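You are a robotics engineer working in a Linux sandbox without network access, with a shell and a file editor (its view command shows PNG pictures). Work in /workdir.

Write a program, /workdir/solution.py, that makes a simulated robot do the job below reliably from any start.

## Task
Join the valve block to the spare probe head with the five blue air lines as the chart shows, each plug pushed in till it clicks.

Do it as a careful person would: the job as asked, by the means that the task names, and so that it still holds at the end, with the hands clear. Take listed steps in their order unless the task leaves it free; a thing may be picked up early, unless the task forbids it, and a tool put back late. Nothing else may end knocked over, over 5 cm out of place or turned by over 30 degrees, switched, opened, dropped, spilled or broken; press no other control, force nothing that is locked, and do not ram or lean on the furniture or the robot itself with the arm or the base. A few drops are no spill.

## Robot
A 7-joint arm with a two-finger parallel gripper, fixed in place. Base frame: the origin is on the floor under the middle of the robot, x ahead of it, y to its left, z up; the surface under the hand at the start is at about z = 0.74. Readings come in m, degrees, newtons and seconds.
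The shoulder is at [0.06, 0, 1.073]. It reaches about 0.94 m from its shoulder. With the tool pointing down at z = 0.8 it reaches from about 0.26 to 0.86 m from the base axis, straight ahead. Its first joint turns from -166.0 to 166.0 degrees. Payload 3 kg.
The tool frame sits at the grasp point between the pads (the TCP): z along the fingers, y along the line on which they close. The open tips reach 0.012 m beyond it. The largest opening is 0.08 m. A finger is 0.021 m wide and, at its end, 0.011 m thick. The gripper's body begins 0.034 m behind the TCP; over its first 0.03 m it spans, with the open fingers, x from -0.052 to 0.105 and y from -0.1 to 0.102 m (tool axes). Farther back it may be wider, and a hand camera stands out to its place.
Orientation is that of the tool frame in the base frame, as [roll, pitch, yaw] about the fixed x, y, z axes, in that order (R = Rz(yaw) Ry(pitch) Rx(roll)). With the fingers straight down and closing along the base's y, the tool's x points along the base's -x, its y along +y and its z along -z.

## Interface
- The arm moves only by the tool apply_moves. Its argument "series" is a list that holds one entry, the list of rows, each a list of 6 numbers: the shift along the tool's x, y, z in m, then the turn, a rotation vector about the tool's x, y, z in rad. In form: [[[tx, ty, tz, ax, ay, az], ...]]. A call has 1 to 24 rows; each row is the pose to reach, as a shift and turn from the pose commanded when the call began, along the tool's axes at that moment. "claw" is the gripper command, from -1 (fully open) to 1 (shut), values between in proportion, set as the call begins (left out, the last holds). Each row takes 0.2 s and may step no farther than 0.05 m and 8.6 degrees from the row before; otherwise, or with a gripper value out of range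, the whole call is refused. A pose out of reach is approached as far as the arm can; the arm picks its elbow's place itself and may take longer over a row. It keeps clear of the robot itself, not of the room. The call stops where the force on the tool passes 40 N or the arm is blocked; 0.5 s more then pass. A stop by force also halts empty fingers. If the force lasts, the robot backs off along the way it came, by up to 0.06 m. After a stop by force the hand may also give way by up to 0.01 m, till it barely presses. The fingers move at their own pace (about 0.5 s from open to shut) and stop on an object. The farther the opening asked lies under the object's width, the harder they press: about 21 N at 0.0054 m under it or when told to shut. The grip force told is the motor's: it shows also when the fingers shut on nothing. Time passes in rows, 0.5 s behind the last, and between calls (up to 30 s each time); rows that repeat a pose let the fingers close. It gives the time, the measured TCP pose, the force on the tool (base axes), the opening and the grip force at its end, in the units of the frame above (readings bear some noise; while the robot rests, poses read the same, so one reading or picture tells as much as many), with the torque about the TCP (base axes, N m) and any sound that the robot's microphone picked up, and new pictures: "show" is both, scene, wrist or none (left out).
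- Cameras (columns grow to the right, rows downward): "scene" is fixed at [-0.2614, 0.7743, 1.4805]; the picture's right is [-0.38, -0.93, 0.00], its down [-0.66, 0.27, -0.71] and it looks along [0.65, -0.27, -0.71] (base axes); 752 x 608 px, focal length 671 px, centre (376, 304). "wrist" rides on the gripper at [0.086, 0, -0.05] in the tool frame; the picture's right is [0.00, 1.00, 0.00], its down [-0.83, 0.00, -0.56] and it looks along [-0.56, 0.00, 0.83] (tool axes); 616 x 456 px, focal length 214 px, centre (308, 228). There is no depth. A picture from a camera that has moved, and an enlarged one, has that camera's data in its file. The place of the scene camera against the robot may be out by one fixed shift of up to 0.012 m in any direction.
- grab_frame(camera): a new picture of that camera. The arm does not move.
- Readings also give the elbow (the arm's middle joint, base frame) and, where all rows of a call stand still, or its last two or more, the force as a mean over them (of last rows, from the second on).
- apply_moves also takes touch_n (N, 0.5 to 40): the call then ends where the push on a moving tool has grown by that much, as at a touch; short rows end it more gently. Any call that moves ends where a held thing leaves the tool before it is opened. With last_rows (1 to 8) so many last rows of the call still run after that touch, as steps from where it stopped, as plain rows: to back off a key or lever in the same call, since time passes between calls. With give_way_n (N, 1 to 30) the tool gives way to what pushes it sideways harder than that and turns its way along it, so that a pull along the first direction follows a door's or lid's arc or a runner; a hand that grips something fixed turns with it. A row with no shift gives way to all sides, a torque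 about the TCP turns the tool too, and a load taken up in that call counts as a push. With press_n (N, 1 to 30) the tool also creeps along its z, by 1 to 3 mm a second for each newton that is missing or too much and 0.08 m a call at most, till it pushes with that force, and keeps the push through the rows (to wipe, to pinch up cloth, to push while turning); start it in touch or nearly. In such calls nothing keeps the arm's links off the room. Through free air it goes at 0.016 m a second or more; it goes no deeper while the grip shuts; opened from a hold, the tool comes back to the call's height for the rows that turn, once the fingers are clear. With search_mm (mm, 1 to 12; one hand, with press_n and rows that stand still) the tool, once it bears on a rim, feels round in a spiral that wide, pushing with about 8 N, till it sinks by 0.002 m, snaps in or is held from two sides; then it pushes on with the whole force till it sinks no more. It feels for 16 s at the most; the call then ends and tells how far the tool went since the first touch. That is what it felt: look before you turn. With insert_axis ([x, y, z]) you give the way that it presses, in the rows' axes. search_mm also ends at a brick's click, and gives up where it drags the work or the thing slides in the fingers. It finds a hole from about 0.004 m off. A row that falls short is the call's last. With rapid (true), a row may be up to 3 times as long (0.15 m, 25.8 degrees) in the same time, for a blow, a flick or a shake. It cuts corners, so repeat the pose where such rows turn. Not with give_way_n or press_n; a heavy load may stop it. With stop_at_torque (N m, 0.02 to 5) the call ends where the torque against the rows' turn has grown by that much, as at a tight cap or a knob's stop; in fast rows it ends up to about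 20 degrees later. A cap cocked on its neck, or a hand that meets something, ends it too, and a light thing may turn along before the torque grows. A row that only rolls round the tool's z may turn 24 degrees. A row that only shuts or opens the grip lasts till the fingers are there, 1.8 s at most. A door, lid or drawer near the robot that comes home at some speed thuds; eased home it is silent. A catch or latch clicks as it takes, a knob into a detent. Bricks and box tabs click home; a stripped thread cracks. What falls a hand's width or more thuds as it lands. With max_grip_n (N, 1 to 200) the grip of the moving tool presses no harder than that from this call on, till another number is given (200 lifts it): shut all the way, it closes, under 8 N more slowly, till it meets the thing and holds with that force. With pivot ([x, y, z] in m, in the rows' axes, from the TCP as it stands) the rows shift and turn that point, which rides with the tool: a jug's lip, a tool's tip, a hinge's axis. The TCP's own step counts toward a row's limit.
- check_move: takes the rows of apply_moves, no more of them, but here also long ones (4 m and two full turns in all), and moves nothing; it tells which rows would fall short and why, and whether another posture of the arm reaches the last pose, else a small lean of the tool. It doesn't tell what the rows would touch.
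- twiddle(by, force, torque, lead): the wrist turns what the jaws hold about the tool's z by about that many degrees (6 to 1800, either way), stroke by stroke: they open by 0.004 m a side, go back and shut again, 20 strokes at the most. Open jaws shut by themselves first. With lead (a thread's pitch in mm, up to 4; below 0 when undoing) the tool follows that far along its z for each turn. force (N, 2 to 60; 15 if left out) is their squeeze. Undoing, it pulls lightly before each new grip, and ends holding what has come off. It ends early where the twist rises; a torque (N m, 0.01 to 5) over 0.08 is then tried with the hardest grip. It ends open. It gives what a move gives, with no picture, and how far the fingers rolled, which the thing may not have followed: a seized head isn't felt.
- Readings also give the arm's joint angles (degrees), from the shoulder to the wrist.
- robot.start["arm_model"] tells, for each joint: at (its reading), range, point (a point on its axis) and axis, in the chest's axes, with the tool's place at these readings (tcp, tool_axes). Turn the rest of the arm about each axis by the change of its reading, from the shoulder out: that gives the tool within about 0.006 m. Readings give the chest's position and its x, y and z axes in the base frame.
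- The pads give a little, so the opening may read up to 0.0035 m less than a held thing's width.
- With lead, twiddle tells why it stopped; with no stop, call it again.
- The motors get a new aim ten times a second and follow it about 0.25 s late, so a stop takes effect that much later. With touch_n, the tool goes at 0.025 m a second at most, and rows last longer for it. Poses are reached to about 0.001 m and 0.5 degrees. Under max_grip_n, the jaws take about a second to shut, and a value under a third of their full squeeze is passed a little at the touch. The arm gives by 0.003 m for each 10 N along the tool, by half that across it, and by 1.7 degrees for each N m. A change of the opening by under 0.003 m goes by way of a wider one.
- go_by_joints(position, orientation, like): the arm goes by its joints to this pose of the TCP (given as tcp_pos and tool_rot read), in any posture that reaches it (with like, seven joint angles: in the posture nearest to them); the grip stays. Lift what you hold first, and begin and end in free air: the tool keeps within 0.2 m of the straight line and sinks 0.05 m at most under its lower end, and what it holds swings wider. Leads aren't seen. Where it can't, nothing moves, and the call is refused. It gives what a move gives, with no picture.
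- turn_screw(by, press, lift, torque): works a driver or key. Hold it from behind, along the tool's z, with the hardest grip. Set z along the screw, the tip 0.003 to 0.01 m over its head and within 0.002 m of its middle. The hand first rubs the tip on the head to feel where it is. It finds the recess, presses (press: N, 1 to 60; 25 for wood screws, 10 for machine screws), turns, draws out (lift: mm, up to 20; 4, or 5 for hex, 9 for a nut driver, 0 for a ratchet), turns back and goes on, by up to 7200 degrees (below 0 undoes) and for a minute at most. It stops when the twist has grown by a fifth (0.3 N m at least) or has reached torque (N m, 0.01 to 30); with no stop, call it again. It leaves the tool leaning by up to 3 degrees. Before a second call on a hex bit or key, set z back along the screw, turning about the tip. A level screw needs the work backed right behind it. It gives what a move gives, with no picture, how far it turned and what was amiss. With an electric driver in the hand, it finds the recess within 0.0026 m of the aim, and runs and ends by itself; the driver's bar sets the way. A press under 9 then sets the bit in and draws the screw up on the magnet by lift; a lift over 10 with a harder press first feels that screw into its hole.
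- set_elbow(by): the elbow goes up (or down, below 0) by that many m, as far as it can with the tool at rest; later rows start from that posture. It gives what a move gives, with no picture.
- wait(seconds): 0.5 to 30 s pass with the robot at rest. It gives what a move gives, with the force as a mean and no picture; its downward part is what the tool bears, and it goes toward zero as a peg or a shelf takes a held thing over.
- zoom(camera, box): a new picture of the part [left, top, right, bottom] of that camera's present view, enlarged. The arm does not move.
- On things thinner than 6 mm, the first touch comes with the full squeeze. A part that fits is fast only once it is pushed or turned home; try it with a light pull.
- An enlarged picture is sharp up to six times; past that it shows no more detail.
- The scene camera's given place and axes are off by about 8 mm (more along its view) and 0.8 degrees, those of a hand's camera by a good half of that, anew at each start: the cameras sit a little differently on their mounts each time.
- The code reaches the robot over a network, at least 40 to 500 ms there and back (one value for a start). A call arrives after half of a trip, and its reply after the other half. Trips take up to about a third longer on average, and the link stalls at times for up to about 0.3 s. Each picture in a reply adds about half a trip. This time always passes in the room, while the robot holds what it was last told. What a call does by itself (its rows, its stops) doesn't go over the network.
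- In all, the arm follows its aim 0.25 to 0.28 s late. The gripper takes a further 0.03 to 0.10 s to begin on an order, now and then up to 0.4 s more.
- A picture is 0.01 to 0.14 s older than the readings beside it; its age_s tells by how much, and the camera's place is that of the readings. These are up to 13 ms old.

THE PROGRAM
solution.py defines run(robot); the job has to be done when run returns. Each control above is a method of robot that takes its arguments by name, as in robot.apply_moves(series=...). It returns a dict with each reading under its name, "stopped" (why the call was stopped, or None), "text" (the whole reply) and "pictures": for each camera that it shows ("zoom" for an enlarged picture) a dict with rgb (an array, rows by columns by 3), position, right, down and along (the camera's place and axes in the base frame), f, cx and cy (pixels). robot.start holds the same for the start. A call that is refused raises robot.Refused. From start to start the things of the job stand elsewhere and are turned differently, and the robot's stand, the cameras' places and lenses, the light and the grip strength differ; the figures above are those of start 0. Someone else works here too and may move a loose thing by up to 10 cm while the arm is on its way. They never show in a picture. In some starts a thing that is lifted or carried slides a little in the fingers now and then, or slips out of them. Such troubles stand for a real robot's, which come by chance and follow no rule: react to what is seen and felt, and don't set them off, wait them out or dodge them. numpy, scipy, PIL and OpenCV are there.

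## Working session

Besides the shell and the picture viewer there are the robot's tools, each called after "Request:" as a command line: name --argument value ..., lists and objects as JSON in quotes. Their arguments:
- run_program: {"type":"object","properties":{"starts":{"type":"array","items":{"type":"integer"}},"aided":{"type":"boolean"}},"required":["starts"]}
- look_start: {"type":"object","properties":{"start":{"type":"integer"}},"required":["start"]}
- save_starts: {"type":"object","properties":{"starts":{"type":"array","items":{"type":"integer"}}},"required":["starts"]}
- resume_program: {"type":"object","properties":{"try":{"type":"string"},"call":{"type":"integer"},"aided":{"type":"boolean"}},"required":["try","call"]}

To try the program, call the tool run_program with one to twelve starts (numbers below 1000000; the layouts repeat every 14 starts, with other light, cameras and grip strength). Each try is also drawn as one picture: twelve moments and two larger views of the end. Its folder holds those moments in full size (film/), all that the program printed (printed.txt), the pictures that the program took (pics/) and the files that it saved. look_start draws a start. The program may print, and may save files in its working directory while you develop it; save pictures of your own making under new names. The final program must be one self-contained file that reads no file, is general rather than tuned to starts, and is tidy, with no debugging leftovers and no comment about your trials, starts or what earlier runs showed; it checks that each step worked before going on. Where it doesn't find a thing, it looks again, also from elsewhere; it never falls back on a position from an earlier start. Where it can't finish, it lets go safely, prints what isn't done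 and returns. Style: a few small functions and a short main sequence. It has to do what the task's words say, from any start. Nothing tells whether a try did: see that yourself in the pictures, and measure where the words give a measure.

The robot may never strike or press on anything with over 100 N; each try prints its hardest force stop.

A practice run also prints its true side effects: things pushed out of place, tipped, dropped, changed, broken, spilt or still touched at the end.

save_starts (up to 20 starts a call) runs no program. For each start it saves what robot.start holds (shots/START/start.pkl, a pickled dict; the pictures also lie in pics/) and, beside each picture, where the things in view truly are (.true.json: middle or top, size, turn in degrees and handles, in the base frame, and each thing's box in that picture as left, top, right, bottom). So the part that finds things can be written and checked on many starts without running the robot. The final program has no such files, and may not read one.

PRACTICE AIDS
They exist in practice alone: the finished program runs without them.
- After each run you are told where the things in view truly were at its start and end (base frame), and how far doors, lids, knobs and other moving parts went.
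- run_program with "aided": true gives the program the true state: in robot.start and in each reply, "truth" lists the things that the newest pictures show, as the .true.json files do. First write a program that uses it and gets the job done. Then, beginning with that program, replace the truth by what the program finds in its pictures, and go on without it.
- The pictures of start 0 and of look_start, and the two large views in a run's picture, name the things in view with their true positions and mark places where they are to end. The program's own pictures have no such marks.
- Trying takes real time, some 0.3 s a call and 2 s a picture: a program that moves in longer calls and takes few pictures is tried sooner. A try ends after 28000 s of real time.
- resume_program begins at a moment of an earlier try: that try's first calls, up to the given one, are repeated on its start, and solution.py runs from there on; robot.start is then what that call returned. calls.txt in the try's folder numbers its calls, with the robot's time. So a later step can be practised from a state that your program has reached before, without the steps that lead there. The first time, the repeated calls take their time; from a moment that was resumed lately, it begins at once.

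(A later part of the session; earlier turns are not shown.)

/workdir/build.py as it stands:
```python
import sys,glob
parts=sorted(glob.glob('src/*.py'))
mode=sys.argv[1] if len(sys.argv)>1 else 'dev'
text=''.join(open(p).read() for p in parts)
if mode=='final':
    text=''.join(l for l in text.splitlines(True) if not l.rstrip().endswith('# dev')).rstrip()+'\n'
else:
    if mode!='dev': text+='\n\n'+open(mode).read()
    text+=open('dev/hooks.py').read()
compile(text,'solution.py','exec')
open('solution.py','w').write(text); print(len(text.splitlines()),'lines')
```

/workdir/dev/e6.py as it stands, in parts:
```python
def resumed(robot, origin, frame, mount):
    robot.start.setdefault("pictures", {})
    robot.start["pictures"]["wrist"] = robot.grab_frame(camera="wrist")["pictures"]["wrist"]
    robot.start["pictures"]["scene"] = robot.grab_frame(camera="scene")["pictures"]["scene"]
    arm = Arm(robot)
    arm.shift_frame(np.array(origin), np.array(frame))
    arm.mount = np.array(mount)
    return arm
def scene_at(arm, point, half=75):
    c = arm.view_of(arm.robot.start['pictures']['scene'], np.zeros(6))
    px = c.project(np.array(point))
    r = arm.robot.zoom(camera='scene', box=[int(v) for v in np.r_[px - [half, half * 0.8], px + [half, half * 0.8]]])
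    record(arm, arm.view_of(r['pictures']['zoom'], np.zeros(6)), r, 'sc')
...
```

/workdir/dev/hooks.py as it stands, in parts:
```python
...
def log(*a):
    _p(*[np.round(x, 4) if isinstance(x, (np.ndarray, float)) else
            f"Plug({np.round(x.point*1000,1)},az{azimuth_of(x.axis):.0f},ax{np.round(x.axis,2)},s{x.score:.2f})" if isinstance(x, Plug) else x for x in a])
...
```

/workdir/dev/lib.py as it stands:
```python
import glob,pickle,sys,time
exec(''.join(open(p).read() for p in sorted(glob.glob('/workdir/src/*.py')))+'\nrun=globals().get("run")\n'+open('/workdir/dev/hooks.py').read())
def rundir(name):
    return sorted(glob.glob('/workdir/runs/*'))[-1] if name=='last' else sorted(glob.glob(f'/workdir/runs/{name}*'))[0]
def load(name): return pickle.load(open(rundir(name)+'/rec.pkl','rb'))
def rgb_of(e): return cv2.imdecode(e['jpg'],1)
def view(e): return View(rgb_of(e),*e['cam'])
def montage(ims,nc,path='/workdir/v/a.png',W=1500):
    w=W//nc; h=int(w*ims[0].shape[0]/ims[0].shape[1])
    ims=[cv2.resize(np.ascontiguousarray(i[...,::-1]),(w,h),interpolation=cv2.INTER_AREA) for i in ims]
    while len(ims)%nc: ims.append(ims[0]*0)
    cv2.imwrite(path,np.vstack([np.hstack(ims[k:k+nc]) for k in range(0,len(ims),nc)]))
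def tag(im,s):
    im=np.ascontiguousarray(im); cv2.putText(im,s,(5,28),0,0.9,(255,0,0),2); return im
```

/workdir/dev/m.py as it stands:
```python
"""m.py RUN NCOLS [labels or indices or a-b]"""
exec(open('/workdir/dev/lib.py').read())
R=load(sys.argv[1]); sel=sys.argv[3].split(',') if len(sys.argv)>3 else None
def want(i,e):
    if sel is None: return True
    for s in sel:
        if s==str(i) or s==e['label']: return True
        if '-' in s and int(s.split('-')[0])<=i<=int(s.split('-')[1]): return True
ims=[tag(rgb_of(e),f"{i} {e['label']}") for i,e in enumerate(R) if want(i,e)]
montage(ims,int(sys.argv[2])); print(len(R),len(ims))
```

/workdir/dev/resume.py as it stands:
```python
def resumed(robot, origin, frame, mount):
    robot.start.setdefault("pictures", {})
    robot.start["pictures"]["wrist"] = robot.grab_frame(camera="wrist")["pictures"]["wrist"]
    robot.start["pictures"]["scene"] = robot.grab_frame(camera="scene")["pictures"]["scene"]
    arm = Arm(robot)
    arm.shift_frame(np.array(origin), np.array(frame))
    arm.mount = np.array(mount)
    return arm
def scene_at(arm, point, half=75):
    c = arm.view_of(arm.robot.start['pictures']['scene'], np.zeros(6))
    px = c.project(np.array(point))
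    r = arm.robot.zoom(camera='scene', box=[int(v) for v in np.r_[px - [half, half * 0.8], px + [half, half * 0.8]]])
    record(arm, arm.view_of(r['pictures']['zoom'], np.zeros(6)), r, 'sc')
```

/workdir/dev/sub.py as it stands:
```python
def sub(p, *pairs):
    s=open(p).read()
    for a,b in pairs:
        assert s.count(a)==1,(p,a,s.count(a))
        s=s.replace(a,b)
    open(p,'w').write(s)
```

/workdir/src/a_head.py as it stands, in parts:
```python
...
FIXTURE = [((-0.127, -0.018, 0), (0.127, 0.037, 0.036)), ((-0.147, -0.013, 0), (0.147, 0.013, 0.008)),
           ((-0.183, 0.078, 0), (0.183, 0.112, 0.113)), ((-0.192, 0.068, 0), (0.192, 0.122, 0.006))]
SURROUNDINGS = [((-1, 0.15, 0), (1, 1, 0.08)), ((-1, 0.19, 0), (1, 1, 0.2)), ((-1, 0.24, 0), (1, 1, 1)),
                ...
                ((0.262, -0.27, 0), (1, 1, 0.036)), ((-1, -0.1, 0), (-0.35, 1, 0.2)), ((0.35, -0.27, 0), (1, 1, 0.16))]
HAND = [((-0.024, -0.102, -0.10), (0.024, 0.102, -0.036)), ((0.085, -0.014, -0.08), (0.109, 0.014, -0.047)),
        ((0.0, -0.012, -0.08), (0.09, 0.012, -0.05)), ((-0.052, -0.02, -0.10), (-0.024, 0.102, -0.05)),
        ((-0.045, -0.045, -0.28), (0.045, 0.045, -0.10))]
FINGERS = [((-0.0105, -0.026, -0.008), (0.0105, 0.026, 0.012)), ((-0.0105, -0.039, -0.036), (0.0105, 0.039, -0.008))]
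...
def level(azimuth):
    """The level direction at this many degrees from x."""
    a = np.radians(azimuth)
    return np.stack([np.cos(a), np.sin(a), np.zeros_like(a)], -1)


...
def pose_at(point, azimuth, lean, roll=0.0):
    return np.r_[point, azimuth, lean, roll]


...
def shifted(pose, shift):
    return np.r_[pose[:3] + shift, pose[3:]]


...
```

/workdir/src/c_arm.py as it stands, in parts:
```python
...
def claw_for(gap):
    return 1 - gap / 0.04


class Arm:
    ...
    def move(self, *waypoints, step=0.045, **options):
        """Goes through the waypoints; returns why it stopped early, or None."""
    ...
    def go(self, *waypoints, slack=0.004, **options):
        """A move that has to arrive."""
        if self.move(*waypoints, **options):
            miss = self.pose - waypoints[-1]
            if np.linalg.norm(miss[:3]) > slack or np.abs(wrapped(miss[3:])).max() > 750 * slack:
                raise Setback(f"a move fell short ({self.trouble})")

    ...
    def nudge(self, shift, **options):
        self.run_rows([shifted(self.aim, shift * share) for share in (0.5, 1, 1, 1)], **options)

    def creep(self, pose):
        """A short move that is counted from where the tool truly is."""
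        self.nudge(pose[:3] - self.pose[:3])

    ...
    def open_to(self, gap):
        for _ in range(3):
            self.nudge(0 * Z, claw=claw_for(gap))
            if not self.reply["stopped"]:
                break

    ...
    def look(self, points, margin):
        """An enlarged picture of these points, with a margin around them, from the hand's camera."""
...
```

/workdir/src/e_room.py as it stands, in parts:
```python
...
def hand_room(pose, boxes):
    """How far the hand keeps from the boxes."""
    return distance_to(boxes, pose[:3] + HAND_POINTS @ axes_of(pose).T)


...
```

Request:
resume_program --try "015_start16" --call 26

```text
start 16: the program ran to its end; ended at 56 s after 12 calls; force stops 0; side effects: none; picture: runs/020_start16/film.png
truly, at the start (base frame, m): blue air line middle [0.003, 0.46, 0.743]; air line plug middle [-0.117, 0.579, 0.746], turned 132.0 degrees; air line plug middle [0.119, 0.338, 0.746], turned 127.0 degrees; blue air line middle [0.07, 0.468, 0.743]; air line plug middle [-0.042, 0.594, 0.746], turned 129.0 degrees; air line plug middle [0.177, 0.338, 0.746], turned 123.0 degrees; blue air line middle [0.043, 0.537, 0.743]; air line plug middle [-0.075, 0.658, 0.746], turned 132.0 degrees; air line plug middle [0.157, 0.413, 0.746], turned 126.0 degrees; blue air line middle [0.099, 0.558, 0.743]; air line plug middle [-0.028, 0.669, 0.746], turned 136.0 degrees; air line plug middle [0.222, 0.442, 0.746], turned 130.0 degrees; blue air line middle [0.196, 0.651, 0.743]; air line plug middle [0.061, 0.753, 0.746], turned 31.0 degrees; air line plug middle [0.327, 0.545, 0.747], turned -77.0 degrees; spring retainer middle [-0.144, 0.653, 0.757], turned -45.0 degrees
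truly, at the end (base frame, m): blue air line middle [0.003, 0.46, 0.743]; air line plug middle [-0.117, 0.579, 0.746], turned 132.0 degrees; air line plug middle [0.119, 0.338, 0.746], turned 127.0 degrees; blue air line middle [0.07, 0.468, 0.743]; air line plug middle [-0.042, 0.594, 0.746], turned 129.0 degrees; air line plug middle [0.177, 0.338, 0.746], turned 123.0 degrees; blue air line middle [0.043, 0.537, 0.743]; air line plug middle [-0.075, 0.658, 0.746], turned 132.0 degrees; air line plug middle [0.157, 0.413, 0.746], turned 126.0 degrees; blue air line middle [0.099, 0.558, 0.743]; air line plug middle [-0.028, 0.669, 0.746], turned 136.0 degrees; air line plug middle [0.222, 0.442, 0.746], turned 130.0 degrees; blue air line middle [0.196, 0.651, 0.743]; air line plug middle [0.061, 0.753, 0.746], turned 31.0 degrees; air line plug middle [0.327, 0.545, 0.747], turned -77.0 degrees; gold rocker nut middle [-0.056, 0.749, 0.745], turned -45.0 degrees
real time 21
```

```bash
cd /workdir && cut -c1-200 runs/020_start16/log.txt; python dev/m.py 020 2
```

```text
  [41 run] [-184.2    9.7   90.5] [24  0  4] miss 1.8 0.1 F [0.2 0.6 0. ] gap 22.4 q [68, 56, 30, 76, -33, 53, -53] el 1.19
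  [46 run] [-186.6    7.9   61.1] [24  0  5] miss 17.6 0.8 F [-1.1 -2.5  2.4] gap 22.4 q [69, 59, 29, 76, -35, 49, -52] el 1.18 stopped in row 20: touch
  [47 report] [-185.7    7.3   61.5] [24  0  4] miss 1.1 0.6 F [-1.9 -2.1  2.5] gap 22.4 q [69, 59, 29, 76, -34, 50, -52] el 1.17
F [-2.6143  0.9687 -2.5762] M [ 0.223   0.2346 -0.1861] r0 [ 0.0294 -0.0736 -0.0575] dir [-0.6887  0.2552 -0.6787] corner [ 0.0377 -0.0675 -0.0454]
  <pic 0 sc>
  [49 rise] [-185.3    9.4  100.3] [24  0  4] miss 2.0 1.0 F [-0.2  0.5  0. ] gap 22.4 q [68, 55, 30, 76, -33, 54, -53] el 1.19
  [50 run] [-181.8    9.    89.9] [ 5  0 -1] miss 1.3 0.8 F [ 0.6 -0.1 -0.5] gap 22.4 q [70, 58, 28, 72, -28, 58, -38] el 1.18
  [53 run] [-181.1    9.7   79.1] [5 0 0] miss 37.2 0.3 F [ 0.2 -0.9  2.2] gap 22.4 q [70, 58, 28, 72, -28, 56, -37] el 1.18 stopped in row 10: touch
  [54 report] [-180.8    9.3   80. ] [5 0 0] miss 1.0 0.6 F [ 0.2 -1.4  3.1] gap 22.4 q [70, 58, 28, 72, -28, 57, -38] el 1.18
F [ 0.1202  1.4872 -3.0897] M [ 0.2729  0.0454 -0.0397] r0 [ 0.0069 -0.0712 -0.034 ] dir [ 0.035   0.4335 -0.9005] corner [ 0.009  -0.071  -0.0325]
  <pic 1 sc>
  [56 rise] [-180.4    8.7   97.5] [ 5  0 -1] miss 2.8 1.1 F [-0.1 -0.2  0.4] gap 22.4 q [70, 57, 28, 72, -27, 59, -38] el 1.19
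2 2
```

View /workdir/v/a.png

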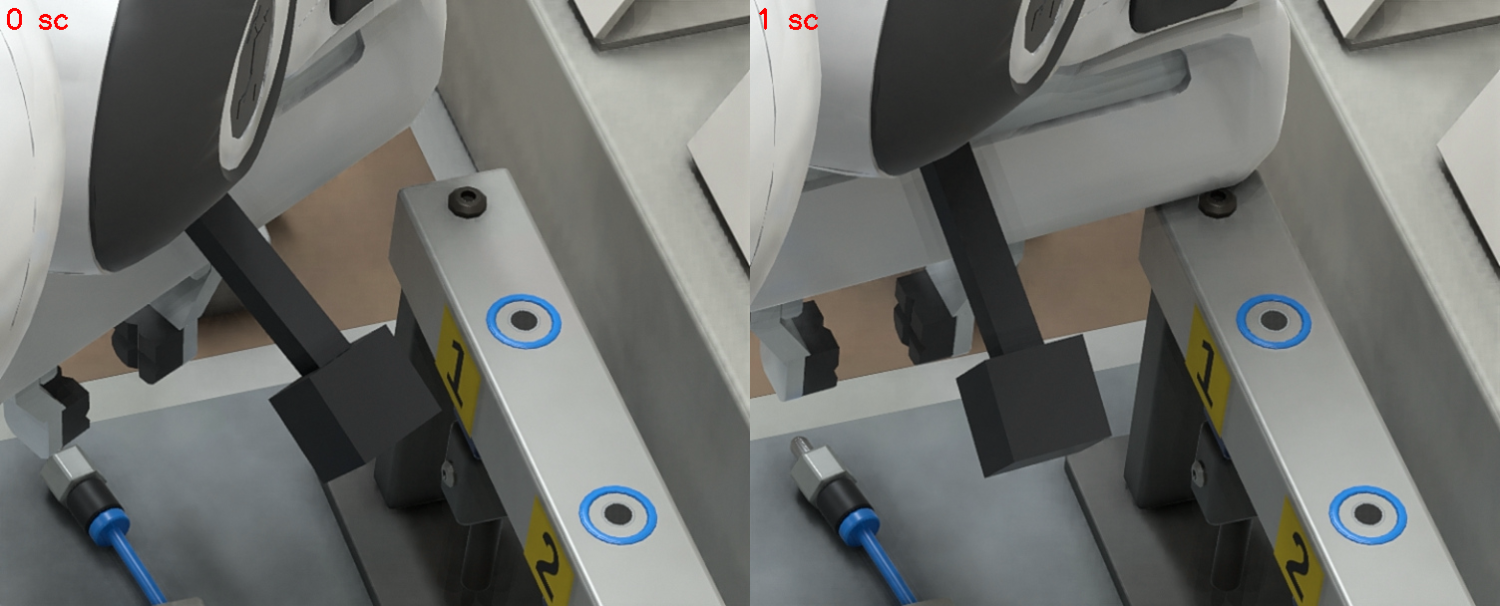

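```bash
cd /workdir && python - <<'E'
exec(open('dev/sub.py').read())
sub('src/a_head.py',('''HAND = [((-0.024, -0.102, -0.10), (0.024, 0.102, -0.036)), ((0.085, -0.014, -0.08), (0.109, 0.014, -0.047)),
        ((0.0, -0.012, -0.08), (0.09, 0.012, -0.05)), ((-0.052, -0.02, -0.10), (-0.024, 0.102, -0.05)),
        ((-0.045, -0.045, -0.28), (0.045, 0.045, -0.10))]''',
'''HAND = [((-0.033, -0.102, -0.052), (0.033, 0.102, -0.034)), ((-0.05, -0.102, -0.10), (0.05, 0.102, -0.052)),
        ((0.085, -0.014, -0.08), (0.109, 0.014, -0.047)), ((0.05, -0.012, -0.08), (0.09, 0.012, -0.05)),
        ((-0.045, -0.045, -0.28), (0.045, 0.045, -0.10))]'''),
('((-0.183, 0.078, 0), (0.183, 0.112, 0.113))','((-0.179, 0.08, 0), (0.179, 0.11, 0.113))'))
E
cat dev/resume.py > dev/e6.py; cat >> dev/e6.py <<'E'
def run(robot):
    arm = resumed(robot, [0.19333435, 0.61268584, 0.73960838], [[0.7070204, 0.70719316, 0], [-0.70719316, 0.7070204, 0], [0, 0, 1.]], [-0.0008651, 0.00155398, -0.00041962, -0.00119266, 0.004155, 0.00269108])
    grasp = pose_at([-0.185, 0.008, 0.0145], 22, 20, 0)
    arm.go(shifted(grasp, 0.07 * Z), step=0.015, claw=claw_for(0.024))
    arm.move(shifted(grasp, 0.021 * Z), step=0.004, touch_n=4)
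    arm.creep(shifted(grasp, 0.017 * Z))
    arm.move(shifted(arm.aim, (grasp - arm.pose)[:3] - 0.001 * Z), step=0.0015, touch_n=4)
    arm.open_to(0)
    arm.nudge(0.006 * Z)
    arm.look(np.array([-0.14, 0.03, 0]), 0.06)
    stages = [[-0.181, 0.02, 0.024, 22, 26, 10], [-0.177, 0.035, 0.026, 22, 32, 20], [-0.175, 0.046, 0.028, 20, 35, 20]]
    for s in stages:
        log(hand_room(np.array(s), FIXTURE))
        arm.move(np.array(s), step=0.003, touch_n=15)
    for k in range(12):
        arm.nudge(0.002 * level(175))
        if np.linalg.norm(arm.force) > 18 or arm.gap < 0.008: break
        if k % 4 == 0: arm.look(np.array([-0.12, 0.03, 0]), 0.07)
    arm.look(np.array([-0.12, 0.03, 0]), 0.07)
    scene_at(arm, [-0.03, 0.03, 0], 90)
E
python build.py dev/e6.py
```

```text
1161 lines
```

Request:
resume_program --try "015_start16" --call 26

```text
start 16: the program ran to its end; ended at 68 s after 22 calls; force stops 0; side effects: al line5 a is still touched; al line5 is still touched; picture: runs/021_start16/film.png
truly, at the start (base frame, m): blue air line middle [0.003, 0.46, 0.743]; air line plug middle [-0.117, 0.579, 0.746], turned 132.0 degrees; air line plug middle [0.119, 0.338, 0.746], turned 127.0 degrees; blue air line middle [0.07, 0.468, 0.743]; air line plug middle [-0.042, 0.594, 0.746], turned 129.0 degrees; air line plug middle [0.177, 0.338, 0.746], turned 123.0 degrees; blue air line middle [0.043, 0.537, 0.743]; air line plug middle [-0.075, 0.658, 0.746], turned 132.0 degrees; air line plug middle [0.157, 0.413, 0.746], turned 126.0 degrees; blue air line middle [0.099, 0.558, 0.743]; air line plug middle [-0.028, 0.669, 0.746], turned 136.0 degrees; air line plug middle [0.222, 0.442, 0.746], turned 130.0 degrees; blue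 air line middle [0.196, 0.651, 0.743]; air line plug middle [0.061, 0.753, 0.746], turned 31.0 degrees; air line plug middle [0.327, 0.545, 0.747], turned -77.0 degrees; spring retainer middle [-0.144, 0.653, 0.757], turned -45.0 degrees
truly, at the end (base frame, m): blue air line middle [0.003, 0.46, 0.743]; air line plug middle [0.119, 0.338, 0.746], turned 127.0 degrees; blue air line middle [0.07, 0.468, 0.743]; air line plug middle [-0.042, 0.594, 0.746], turned 129.0 degrees; air line plug middle [0.177, 0.338, 0.746], turned 123.0 degrees; blue air line middle [0.043, 0.537, 0.743]; air line plug middle [-0.075, 0.658, 0.746], turned 132.0 degrees; air line plug middle [0.157, 0.413, 0.746], turned 126.0 degrees; blue air line middle [0.099, 0.558, 0.743]; air line plug middle [-0.028, 0.669, 0.746], turned 136.0 degrees; air line plug middle [0.222, 0.442, 0.746], turned 130.0 degrees; blue air line middle [0.2, 0.654, 0.744]; air line plug middle [0.093, 0.778, 0.753], turned 28.0 degrees; air line plug middle [0.327, 0.545, 0.746], turned -99.0 degrees; rocker shaft middle [0.004, 0.866, 0.753], turned -45.0 degrees; gold rocker nut middle [-0.056, 0.749, 0.745], turned -45.0 degrees
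real time 57
```

```bash
cd /workdir && cut -c1-100 runs/021_start16/log.txt; python dev/m.py 021 3
```

```text
  [41 run] [-186.4    8.4   84.4] [22 20  0] miss 1.5 0.1 F [ 0.1  0.2 -0.2] gap 23.9 q [82, 64, 21,
  [45 run] [-185.9    8.2   35.9] [22 20  0] miss 1.0 0.1 F [-0.7 -0.4 -0.7] gap 23.9 q [83, 70, 20,
  [46 creep] [-186.1    7.5   31.6] [22 20  0] miss 2.0 0.1 F [-0.2  0.3  0.1] gap 23.9 q [83, 70, 2
  [50 run] [-184.7    8.2   15.1] [22 20  0] miss 2.5 0.1 F [ 0.1 -0.4  1.4] gap 23.9 q [84, 72, 20,
  [51 run] [-184.7    8.2   15.1] [22 20  0] miss 2.2 0.1 F [ 1.3 -0.7  3. ] gap 13.4 q [84, 72, 20,
  [53 run] [-184.     8.1   19.2] [22 20  0] miss 0.6 0.1 F [ 1.2  0.2 -0.2] gap 13.4 q [83, 71, 20,
  <pic 0 run>
0.0077
  [55 run] [-181.5   21.    24.5] [22 26 10] miss 1.2 0.1 F [-0.1 -1.1 -0.3] gap 13.4 q [85, 67, 15,
0.0114
  [57 run] [-177.5   35.    26. ] [22 32 19] miss 0.5 0.6 F [ 1.4 -2.  -1.3] gap 13.4 q [88, 65, 9, 
0.0038
  [58 run] [-174.5   44.9   28. ] [20 35 20] miss 1.2 0.3 F [ 3.3 -2.6 -2.6] gap 13.4 q [90, 68, 8, 
  [60 run] [-175.5   45.    27.3] [20 35 20] miss 2.0 0.4 F [ 5.  -3.4 -2.1] gap 13.4 q [90, 68, 8, 
  <pic 1 run>
  [61 run] [-176.9   45.1   26. ] [20 35 20] miss 3.1 0.4 F [ 6.6 -4.3 -2.3] gap 13.5 q [90, 69, 8, 
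  [63 run] [-177.9   45.3   25.5] [20 35 20] miss 4.2 0.5 F [ 7.8 -4.7 -3.1] gap 13.5 q [90, 69, 8, 
  [64 run] [-178.9   45.6   25.4] [20 35 19] miss 5.0 0.6 F [10.3 -5.8 -3.4] gap 13.2 q [90, 69, 8, 
  [65 run] [-180.8   45.4   23.9] [20 35 19] miss 6.1 0.7 F [13.6 -7.2 -3.6] gap 13.6 q [90, 70, 8, 
  <pic 2 run>
  [67 run] [-181.3   45.9   23.3] [20 35 19] miss 7.5 0.8 F [15.8 -8.7 -4.3] gap 13.6 q [90, 71, 8, 
  <pic 3 run>
  <pic 4 sc>
5 5
```

View /workdir/v/a.png

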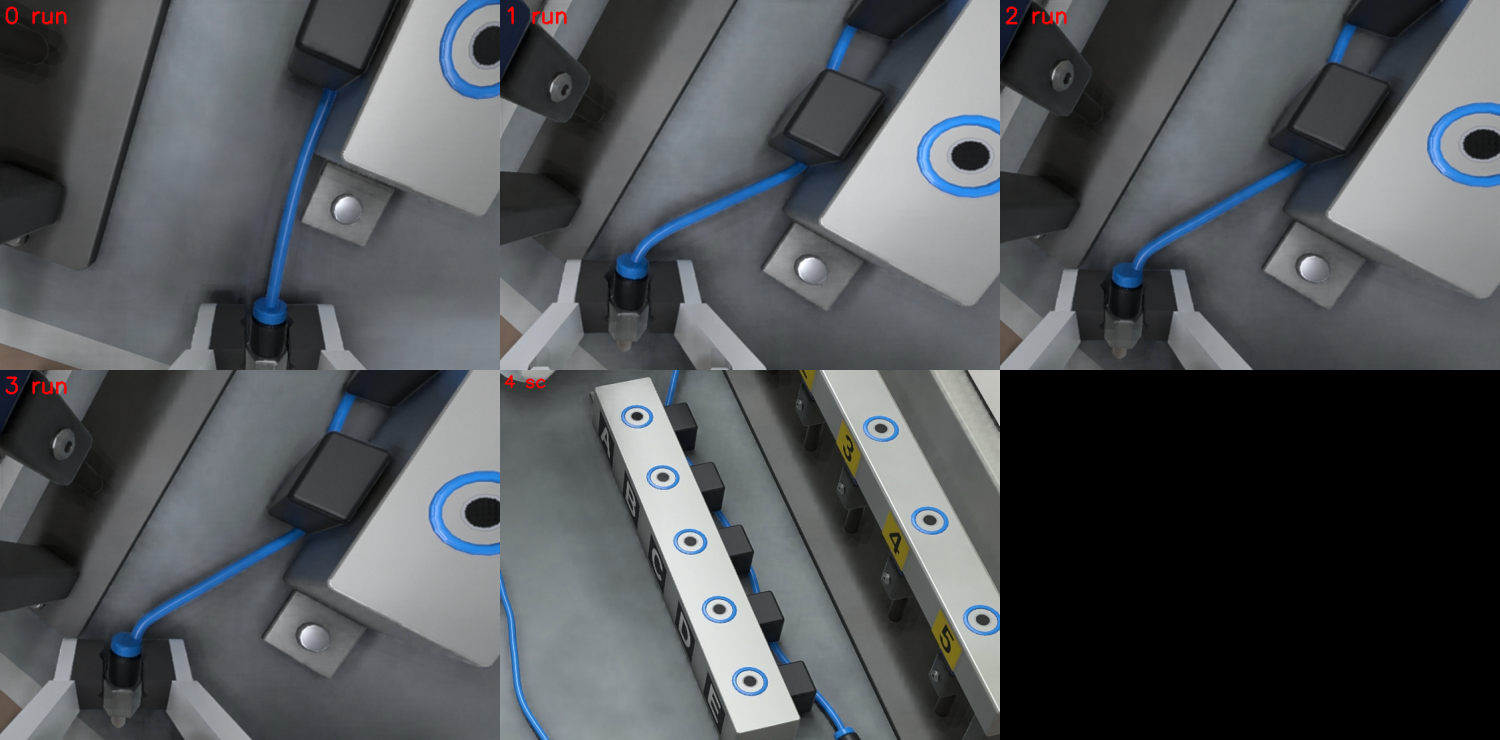

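```bash
cd /workdir && tail -3 runs/021_start16/calls.txt; cat dev/resume.py > dev/e6.py; cat >> dev/e6.py <<'E'
def run(robot):
    arm = resumed(robot, [0.19333435, 0.61268584, 0.73960838], [[0.7070204, 0.70719316, 0], [-0.70719316, 0.7070204, 0], [0, 0, 1.]], [-0.0008651, 0.00155398, -0.00041962, -0.00119266, 0.004155, 0.00269108])
    for k in range(2):
        log(robot.wait(seconds=20)["wrist_force"])
    arm.look(np.array([-0.12, 0.03, 0]), 0.05)
    stages = [[-0.165, 0.045, 0.035, 30, 40, 20], [-0.155, 0.045, 0.05, 60, 45, 10], [-0.14, 0.05, 0.058, 90, 45, 0], [-0.12, 0.052, 0.055, 90, 45, 0]]
    for s in stages:
        log(hand_room(np.array(s), FIXTURE))
        arm.move(np.array(s), step=0.003, touch_n=15)
    arm.look(np.array([-0.1, 0.03, 0]), 0.05)
E
python build.py dev/e6.py
```

```text
46 67.0 s apply_moves
47 67.1 s zoom
48 67.4 s zoom
1151 lines
```

Request:
resume_program --try "021_start16" --call 46

```text
start 16: the program ran to its end; ended at 118 s after 10 calls; force stops 0; side effects: none; picture: runs/022_start16/film.png
truly, at the start (base frame, m): blue air line middle [0.003, 0.46, 0.743]; air line plug middle [-0.117, 0.579, 0.746], turned 132.0 degrees; air line plug middle [0.119, 0.338, 0.746], turned 127.0 degrees; blue air line middle [0.07, 0.468, 0.743]; air line plug middle [-0.042, 0.594, 0.746], turned 129.0 degrees; air line plug middle [0.177, 0.338, 0.746], turned 123.0 degrees; blue air line middle [0.043, 0.537, 0.743]; air line plug middle [-0.075, 0.658, 0.746], turned 132.0 degrees; air line plug middle [0.157, 0.413, 0.746], turned 126.0 degrees; blue air line middle [0.099, 0.558, 0.743]; air line plug middle [-0.028, 0.669, 0.746], turned 136.0 degrees; air line plug middle [0.222, 0.442, 0.746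], turned 130.0 degrees; blue air line middle [0.196, 0.651, 0.743]; air line plug middle [0.061, 0.753, 0.746], turned 31.0 degrees; air line plug middle [0.327, 0.545, 0.747], turned -77.0 degrees; spring retainer middle [-0.144, 0.653, 0.757], turned -45.0 degrees
truly, at the end (base frame, m): blue air line middle [0.003, 0.46, 0.743]; air line plug middle [0.119, 0.338, 0.746], turned 127.0 degrees; blue air line middle [0.07, 0.468, 0.743]; air line plug middle [0.177, 0.338, 0.746], turned 123.0 degrees; blue air line middle [0.043, 0.537, 0.743]; air line plug middle [0.157, 0.413, 0.746], turned 126.0 degrees; blue air line middle [0.099, 0.558, 0.743]; air line plug middle [0.222, 0.442, 0.746], turned 130.0 degrees; blue air line middle [0.199, 0.653, 0.743]; air line plug middle [0.08, 0.757, 0.747], turned -82.0 degrees; air line plug middle [0.327, 0.545, 0.746], turned -91.0 degrees; rocker shaft middle [0.004, 0.866, 0.753], turned -45.0 degrees; air line chart middle [0.388, 0.791, 0.953], turned -45.0 degrees; valve gear leaflet middle [0.055, 1.115, 0.953], turned -45.0 degrees; connecting rod middle [0.413, 0.404, 0.75], turned -45.0 degrees
real time 159
```

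```bash
cd /workdir && cut -c1-100 runs/022_start16/log.txt; python dev/m.py 022 2
```

```text
[4.7, -16.9, -3.8]
[4.9, -17.4, -4.0]
  <pic 0 run>
0.0055
  [111 run] [-169.5   45.1   37.2] [30 40 20] miss 5.0 0.2 F [ 5.6 -4.5 -3.4] gap 13.2 q [90, 63, 6,
0.0056
  [113 run] [-163.1   45.4   56.1] [60 45 11] miss 10.1 0.7 F [-0.3 -0.3  0. ] gap 0.1 q [88, 55, 4,
0.0141
  [115 run] [-138.8   49.9   58. ] [89 45  0] miss 1.2 0.8 F [-0.9  0.4 -0.5] gap 0.1 q [84, 50, 2, 
0.0121
  [118 run] [-119.5   52.4   54.9] [89 45  0] miss 0.7 0.8 F [-0.3 -0.  -0.1] gap 0.1 q [84, 49, 1, 
  <pic 1 run>
2 2
```

View /workdir/v/a.png

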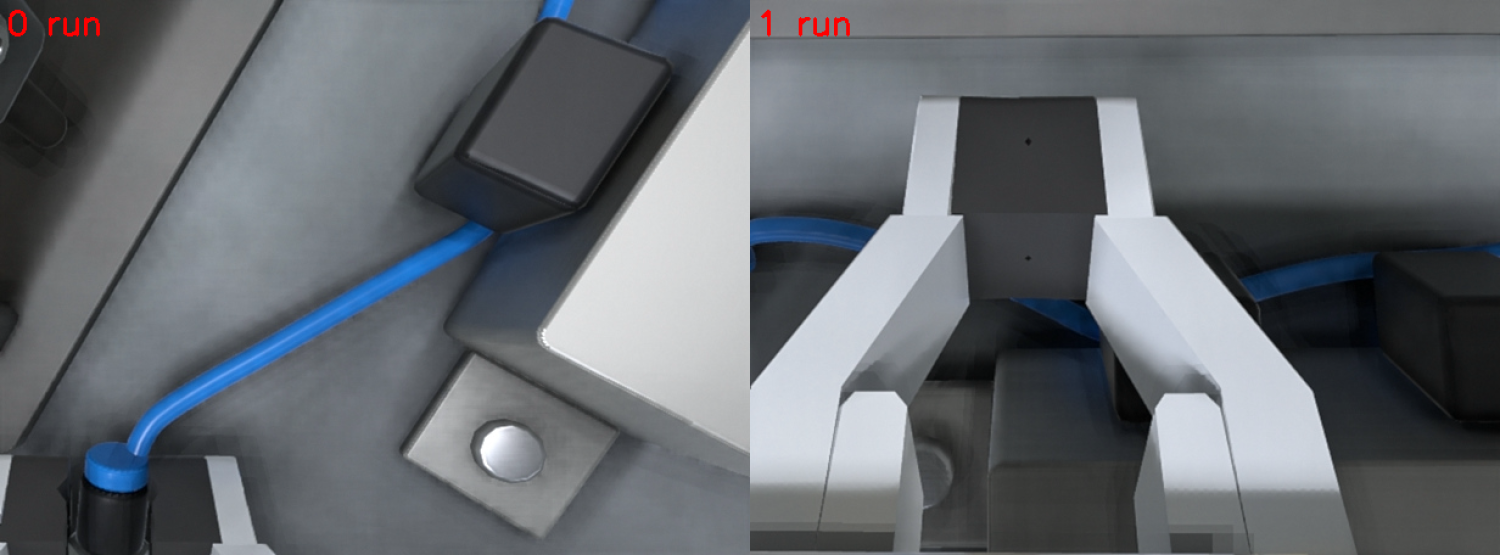

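```bash
cd /workdir && cat dev/resume.py > dev/e6.py; cat >> dev/e6.py <<'E'
def run(robot):
    arm = resumed(robot, [0.19333435, 0.61268584, 0.73960838], [[0.7070204, 0.70719316, 0], [-0.70719316, 0.7070204, 0], [0, 0, 1.]], [-0.0008651, 0.00155398, -0.00041962, -0.00119266, 0.004155, 0.00269108])
    grasp = pose_at([-0.1665, 0.0115, 0.0158], 28, 35, 0)
    arm.move(shifted(arm.aim, 0.03 * Z), step=0.015, claw=claw_for(0.02))
    arm.go(shifted(grasp, 0.09 * Z), step=0.015)
    arm.move(shifted(grasp, 0.021 * Z), step=0.004, touch_n=4)
    arm.creep(shifted(grasp, 0.017 * Z))
    arm.move(shifted(arm.aim, (grasp - arm.pose)[:3] - 0.001 * Z), step=0.0015, touch_n=4)
    arm.open_to(0)
    arm.nudge(0.004 * Z)
    arm.look(np.array([-0.14, 0.03, 0]), 0.06)
    stages = [[-0.166, 0.025, 0.022, 25, 35, 10], [-0.162, 0.038, 0.027, 22, 38, 20], [-0.158, 0.047, 0.032, 20, 42, 24]]
    for s in stages:
        log(hand_room(np.array(s), FIXTURE))
        arm.move(np.array(s), step=0.003, touch_n=15)
    for k in range(16):
        arm.nudge(0.002 * level(170))
        if np.linalg.norm(arm.force) > 30 or arm.gap < 0.001: break
        if k % 5 == 0: arm.look(np.array([-0.12, 0.03, 0]), 0.06)
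    arm.look(np.array([-0.12, 0.03, 0]), 0.06)
E
python build.py dev/e6.py
```

```text
1161 lines
```

Request:
resume_program --try "015_start16" --call 26

```text
start 16: the program ran to its end; ended at 68 s after 20 calls; force stops 0; side effects: al line5 a is still touched; al line5 is still touched; picture: runs/023_start16/film.png
truly, at the start (base frame, m): blue air line middle [0.003, 0.46, 0.743]; air line plug middle [-0.117, 0.579, 0.746], turned 132.0 degrees; air line plug middle [0.119, 0.338, 0.746], turned 127.0 degrees; blue air line middle [0.07, 0.468, 0.743]; air line plug middle [-0.042, 0.594, 0.746], turned 129.0 degrees; air line plug middle [0.177, 0.338, 0.746], turned 123.0 degrees; blue air line middle [0.043, 0.537, 0.743]; air line plug middle [-0.075, 0.658, 0.746], turned 132.0 degrees; air line plug middle [0.157, 0.413, 0.746], turned 126.0 degrees; blue air line middle [0.099, 0.558, 0.743]; air line plug middle [-0.028, 0.669, 0.746], turned 136.0 degrees; air line plug middle [0.222, 0.442, 0.746], turned 130.0 degrees; blue air line middle [0.196, 0.651, 0.743]; air line plug middle [0.061, 0.753, 0.746], turned 31.0 degrees; air line plug middle [0.327, 0.545, 0.747], turned -77.0 degrees; spring retainer middle [-0.144, 0.653, 0.757], turned -45.0 degrees
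truly, at the end (base frame, m): blue air line middle [0.003, 0.46, 0.743]; air line plug middle [0.119, 0.338, 0.746], turned 127.0 degrees; blue air line middle [0.07, 0.468, 0.743]; air line plug middle [-0.042, 0.594, 0.746], turned 129.0 degrees; air line plug middle [0.177, 0.338, 0.746], turned 123.0 degrees; blue air line middle [0.043, 0.537, 0.743]; air line plug middle [-0.075, 0.658, 0.746], turned 132.0 degrees; air line plug middle [0.157, 0.413, 0.746], turned 126.0 degrees; blue air line middle [0.099, 0.558, 0.743]; air line plug middle [-0.028, 0.669, 0.746], turned 136.0 degrees; air line plug middle [0.222, 0.442, 0.746], turned 130.0 degrees; blue air line middle [0.201, 0.654, 0.744]; air line plug middle [0.089, 0.765, 0.749], turned 60.0 degrees; air line plug middle [0.327, 0.544, 0.747], turned -128.0 degrees; rocker shaft middle [0.004, 0.866, 0.753], turned -45.0 degrees; gold rocker nut middle [-0.056, 0.749, 0.745], turned -45.0 degrees
real time 54
```

```bash
cd /workdir && cut -c1-100 runs/023_start16/log.txt; python dev/m.py 023 3
```

```text
  [41 run] [-195.4    5.7   98.2] [30  0 12] miss 1.8 0.1 F [-0.1  1.2  0.1] gap 20.1 q [68, 53, 29,
  [43 run] [-167.5   11.5  107.1] [28 35  0] miss 1.7 0.1 F [-0.7 -0.3 -0.7] gap 20.1 q [88, 63, 16,
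  [47 run] [-167.7   11.9   37. ] [28 35  0] miss 1.3 0.2 F [-0.4  0.8  0.3] gap 20.1 q [89, 72, 15,
  [49 creep] [-167.5   11.8   33.6] [28 35  0] miss 2.4 0.1 F [-0.   0.  -0.1] gap 20.1 q [89, 72, 1
  [52 run] [-165.8   11.    16.3] [28 35  0] miss 2.6 0.2 F [-2.2  0.9  2.6] gap 20.0 q [89, 74, 14,
  [54 run] [-165.2   11.1   16.3] [28 35  0] miss 2.4 0.3 F [ 0.7 -0.4  3.9] gap 2.4 q [89, 74, 14, 
  [55 run] [-165.1   11.4   18.2] [28 35  0] miss 0.8 0.2 F [ 0.5 -0.3  0.2] gap 2.4 q [89, 73, 14, 
  <pic 0 run>
0.0008
  [57 run] [-163.7   25.5   19.8] [25 35 10] miss 3.2 0.5 F [ 8.5 -2.3 -0.4] gap 2.6 q [88, 68, 12, 
0.0053
  [59 run] [-158.1   36.4   24.1] [22 38 19] miss 5.1 0.8 F [10.1 -5.3 -2.3] gap 2.6 q [89, 65, 8, 6
0.0033
  [60 run] [-155.5   41.9   27.7] [20 42 23] miss 7.1 1.3 F [ 10.4 -15.8  -4.9] gap 2.6 q [91, 66, 6
  [62 run] [-155.8   42.6   27.8] [20 42 22] miss 7.6 1.8 F [ 13.3 -15.7  -3.5] gap 2.6 q [91, 66, 6
  <pic 1 run>
  [64 run] [-156.3   42.8   27.3] [20 42 22] miss 8.8 1.9 F [ 14.1 -14.1  -3.4] gap 2.6 q [91, 66, 6
  [65 run] [-156.8   43.5   26.4] [20 42 22] miss 10.1 2.2 F [ 16.8 -15.7  -2.4] gap 2.6 q [91, 67, 
  [66 run] [-157.4   43.9   25.6] [20 43 22] miss 11.6 2.3 F [ 21.9 -17.1  -3.6] gap 2.6 q [91, 67, 
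  [68 run] [-158.2   44.7   25. ] [20 43 22] miss 12.6 2.5 F [ 25.2 -19.1  -5.1] gap 2.4 q [91, 68, 
  <pic 2 run>
3 3
```

View /workdir/v/a.png

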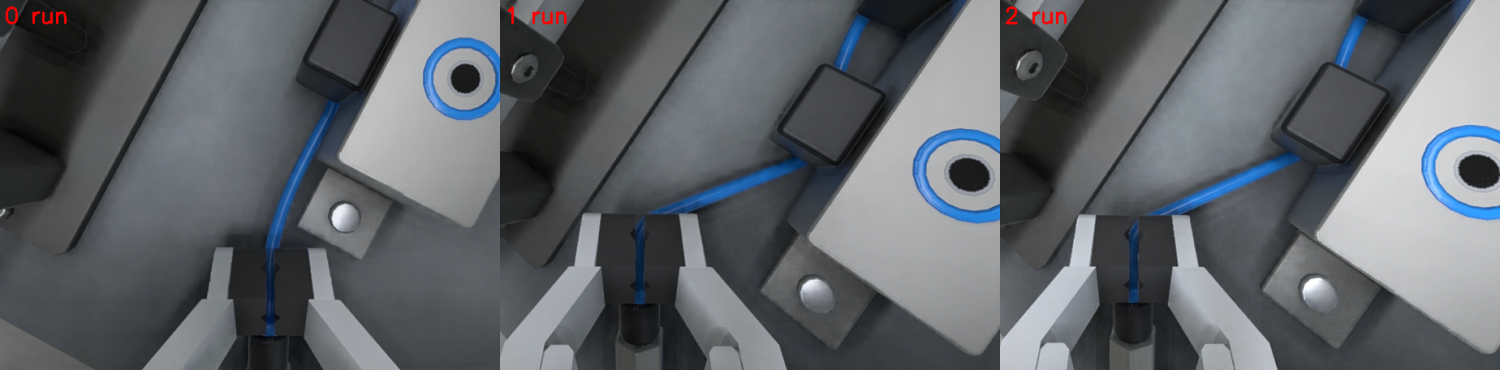

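```bash
cd /workdir && cat /tmp/t6.py; python dev/m.py 015_start16 4 40-43,46-49,52-55,76-79,82-85
```

```text
exec(open('/workdir/dev/lib.py').read())
class FakeArm:
    def reaches(self,*a): return True
def load2(name): return pickle.load(open(f'/workdir/runs/{name}/rec.pkl','rb'))
for name,idx in (('013_start2',range(7,11)),('010_start2',range(7,11)),('013_start3',range(7,11)),('013_start11',range(7,11)),('013_start11',range(13,17)),('013_start11',range(19,23)),('013_start13',range(7,11))):
    R=load2(name); t=time.time()
    job=Job(FakeArm(),PORTS); mat=Survey([view(R[k]) for k in idx],FIXTURE); t1=time.time()
    job.survey=lambda behind: mat
    def take(mat,w,a=None):
        log('worths',*[(np.round(p.point[:2]*1000).astype(int).tolist(),len(mat.course(p)),round(float(v),1)) for p,v in w]); p,g=job.choose(mat,w); print('room',hand_room(g,FIXTURE),hand_room(g,SURROUNDINGS))
    job.take=take
    job.take_line(PORTS[4]); print(name,round(t1-t,1),round(time.time()-t1,1))
102 20
```

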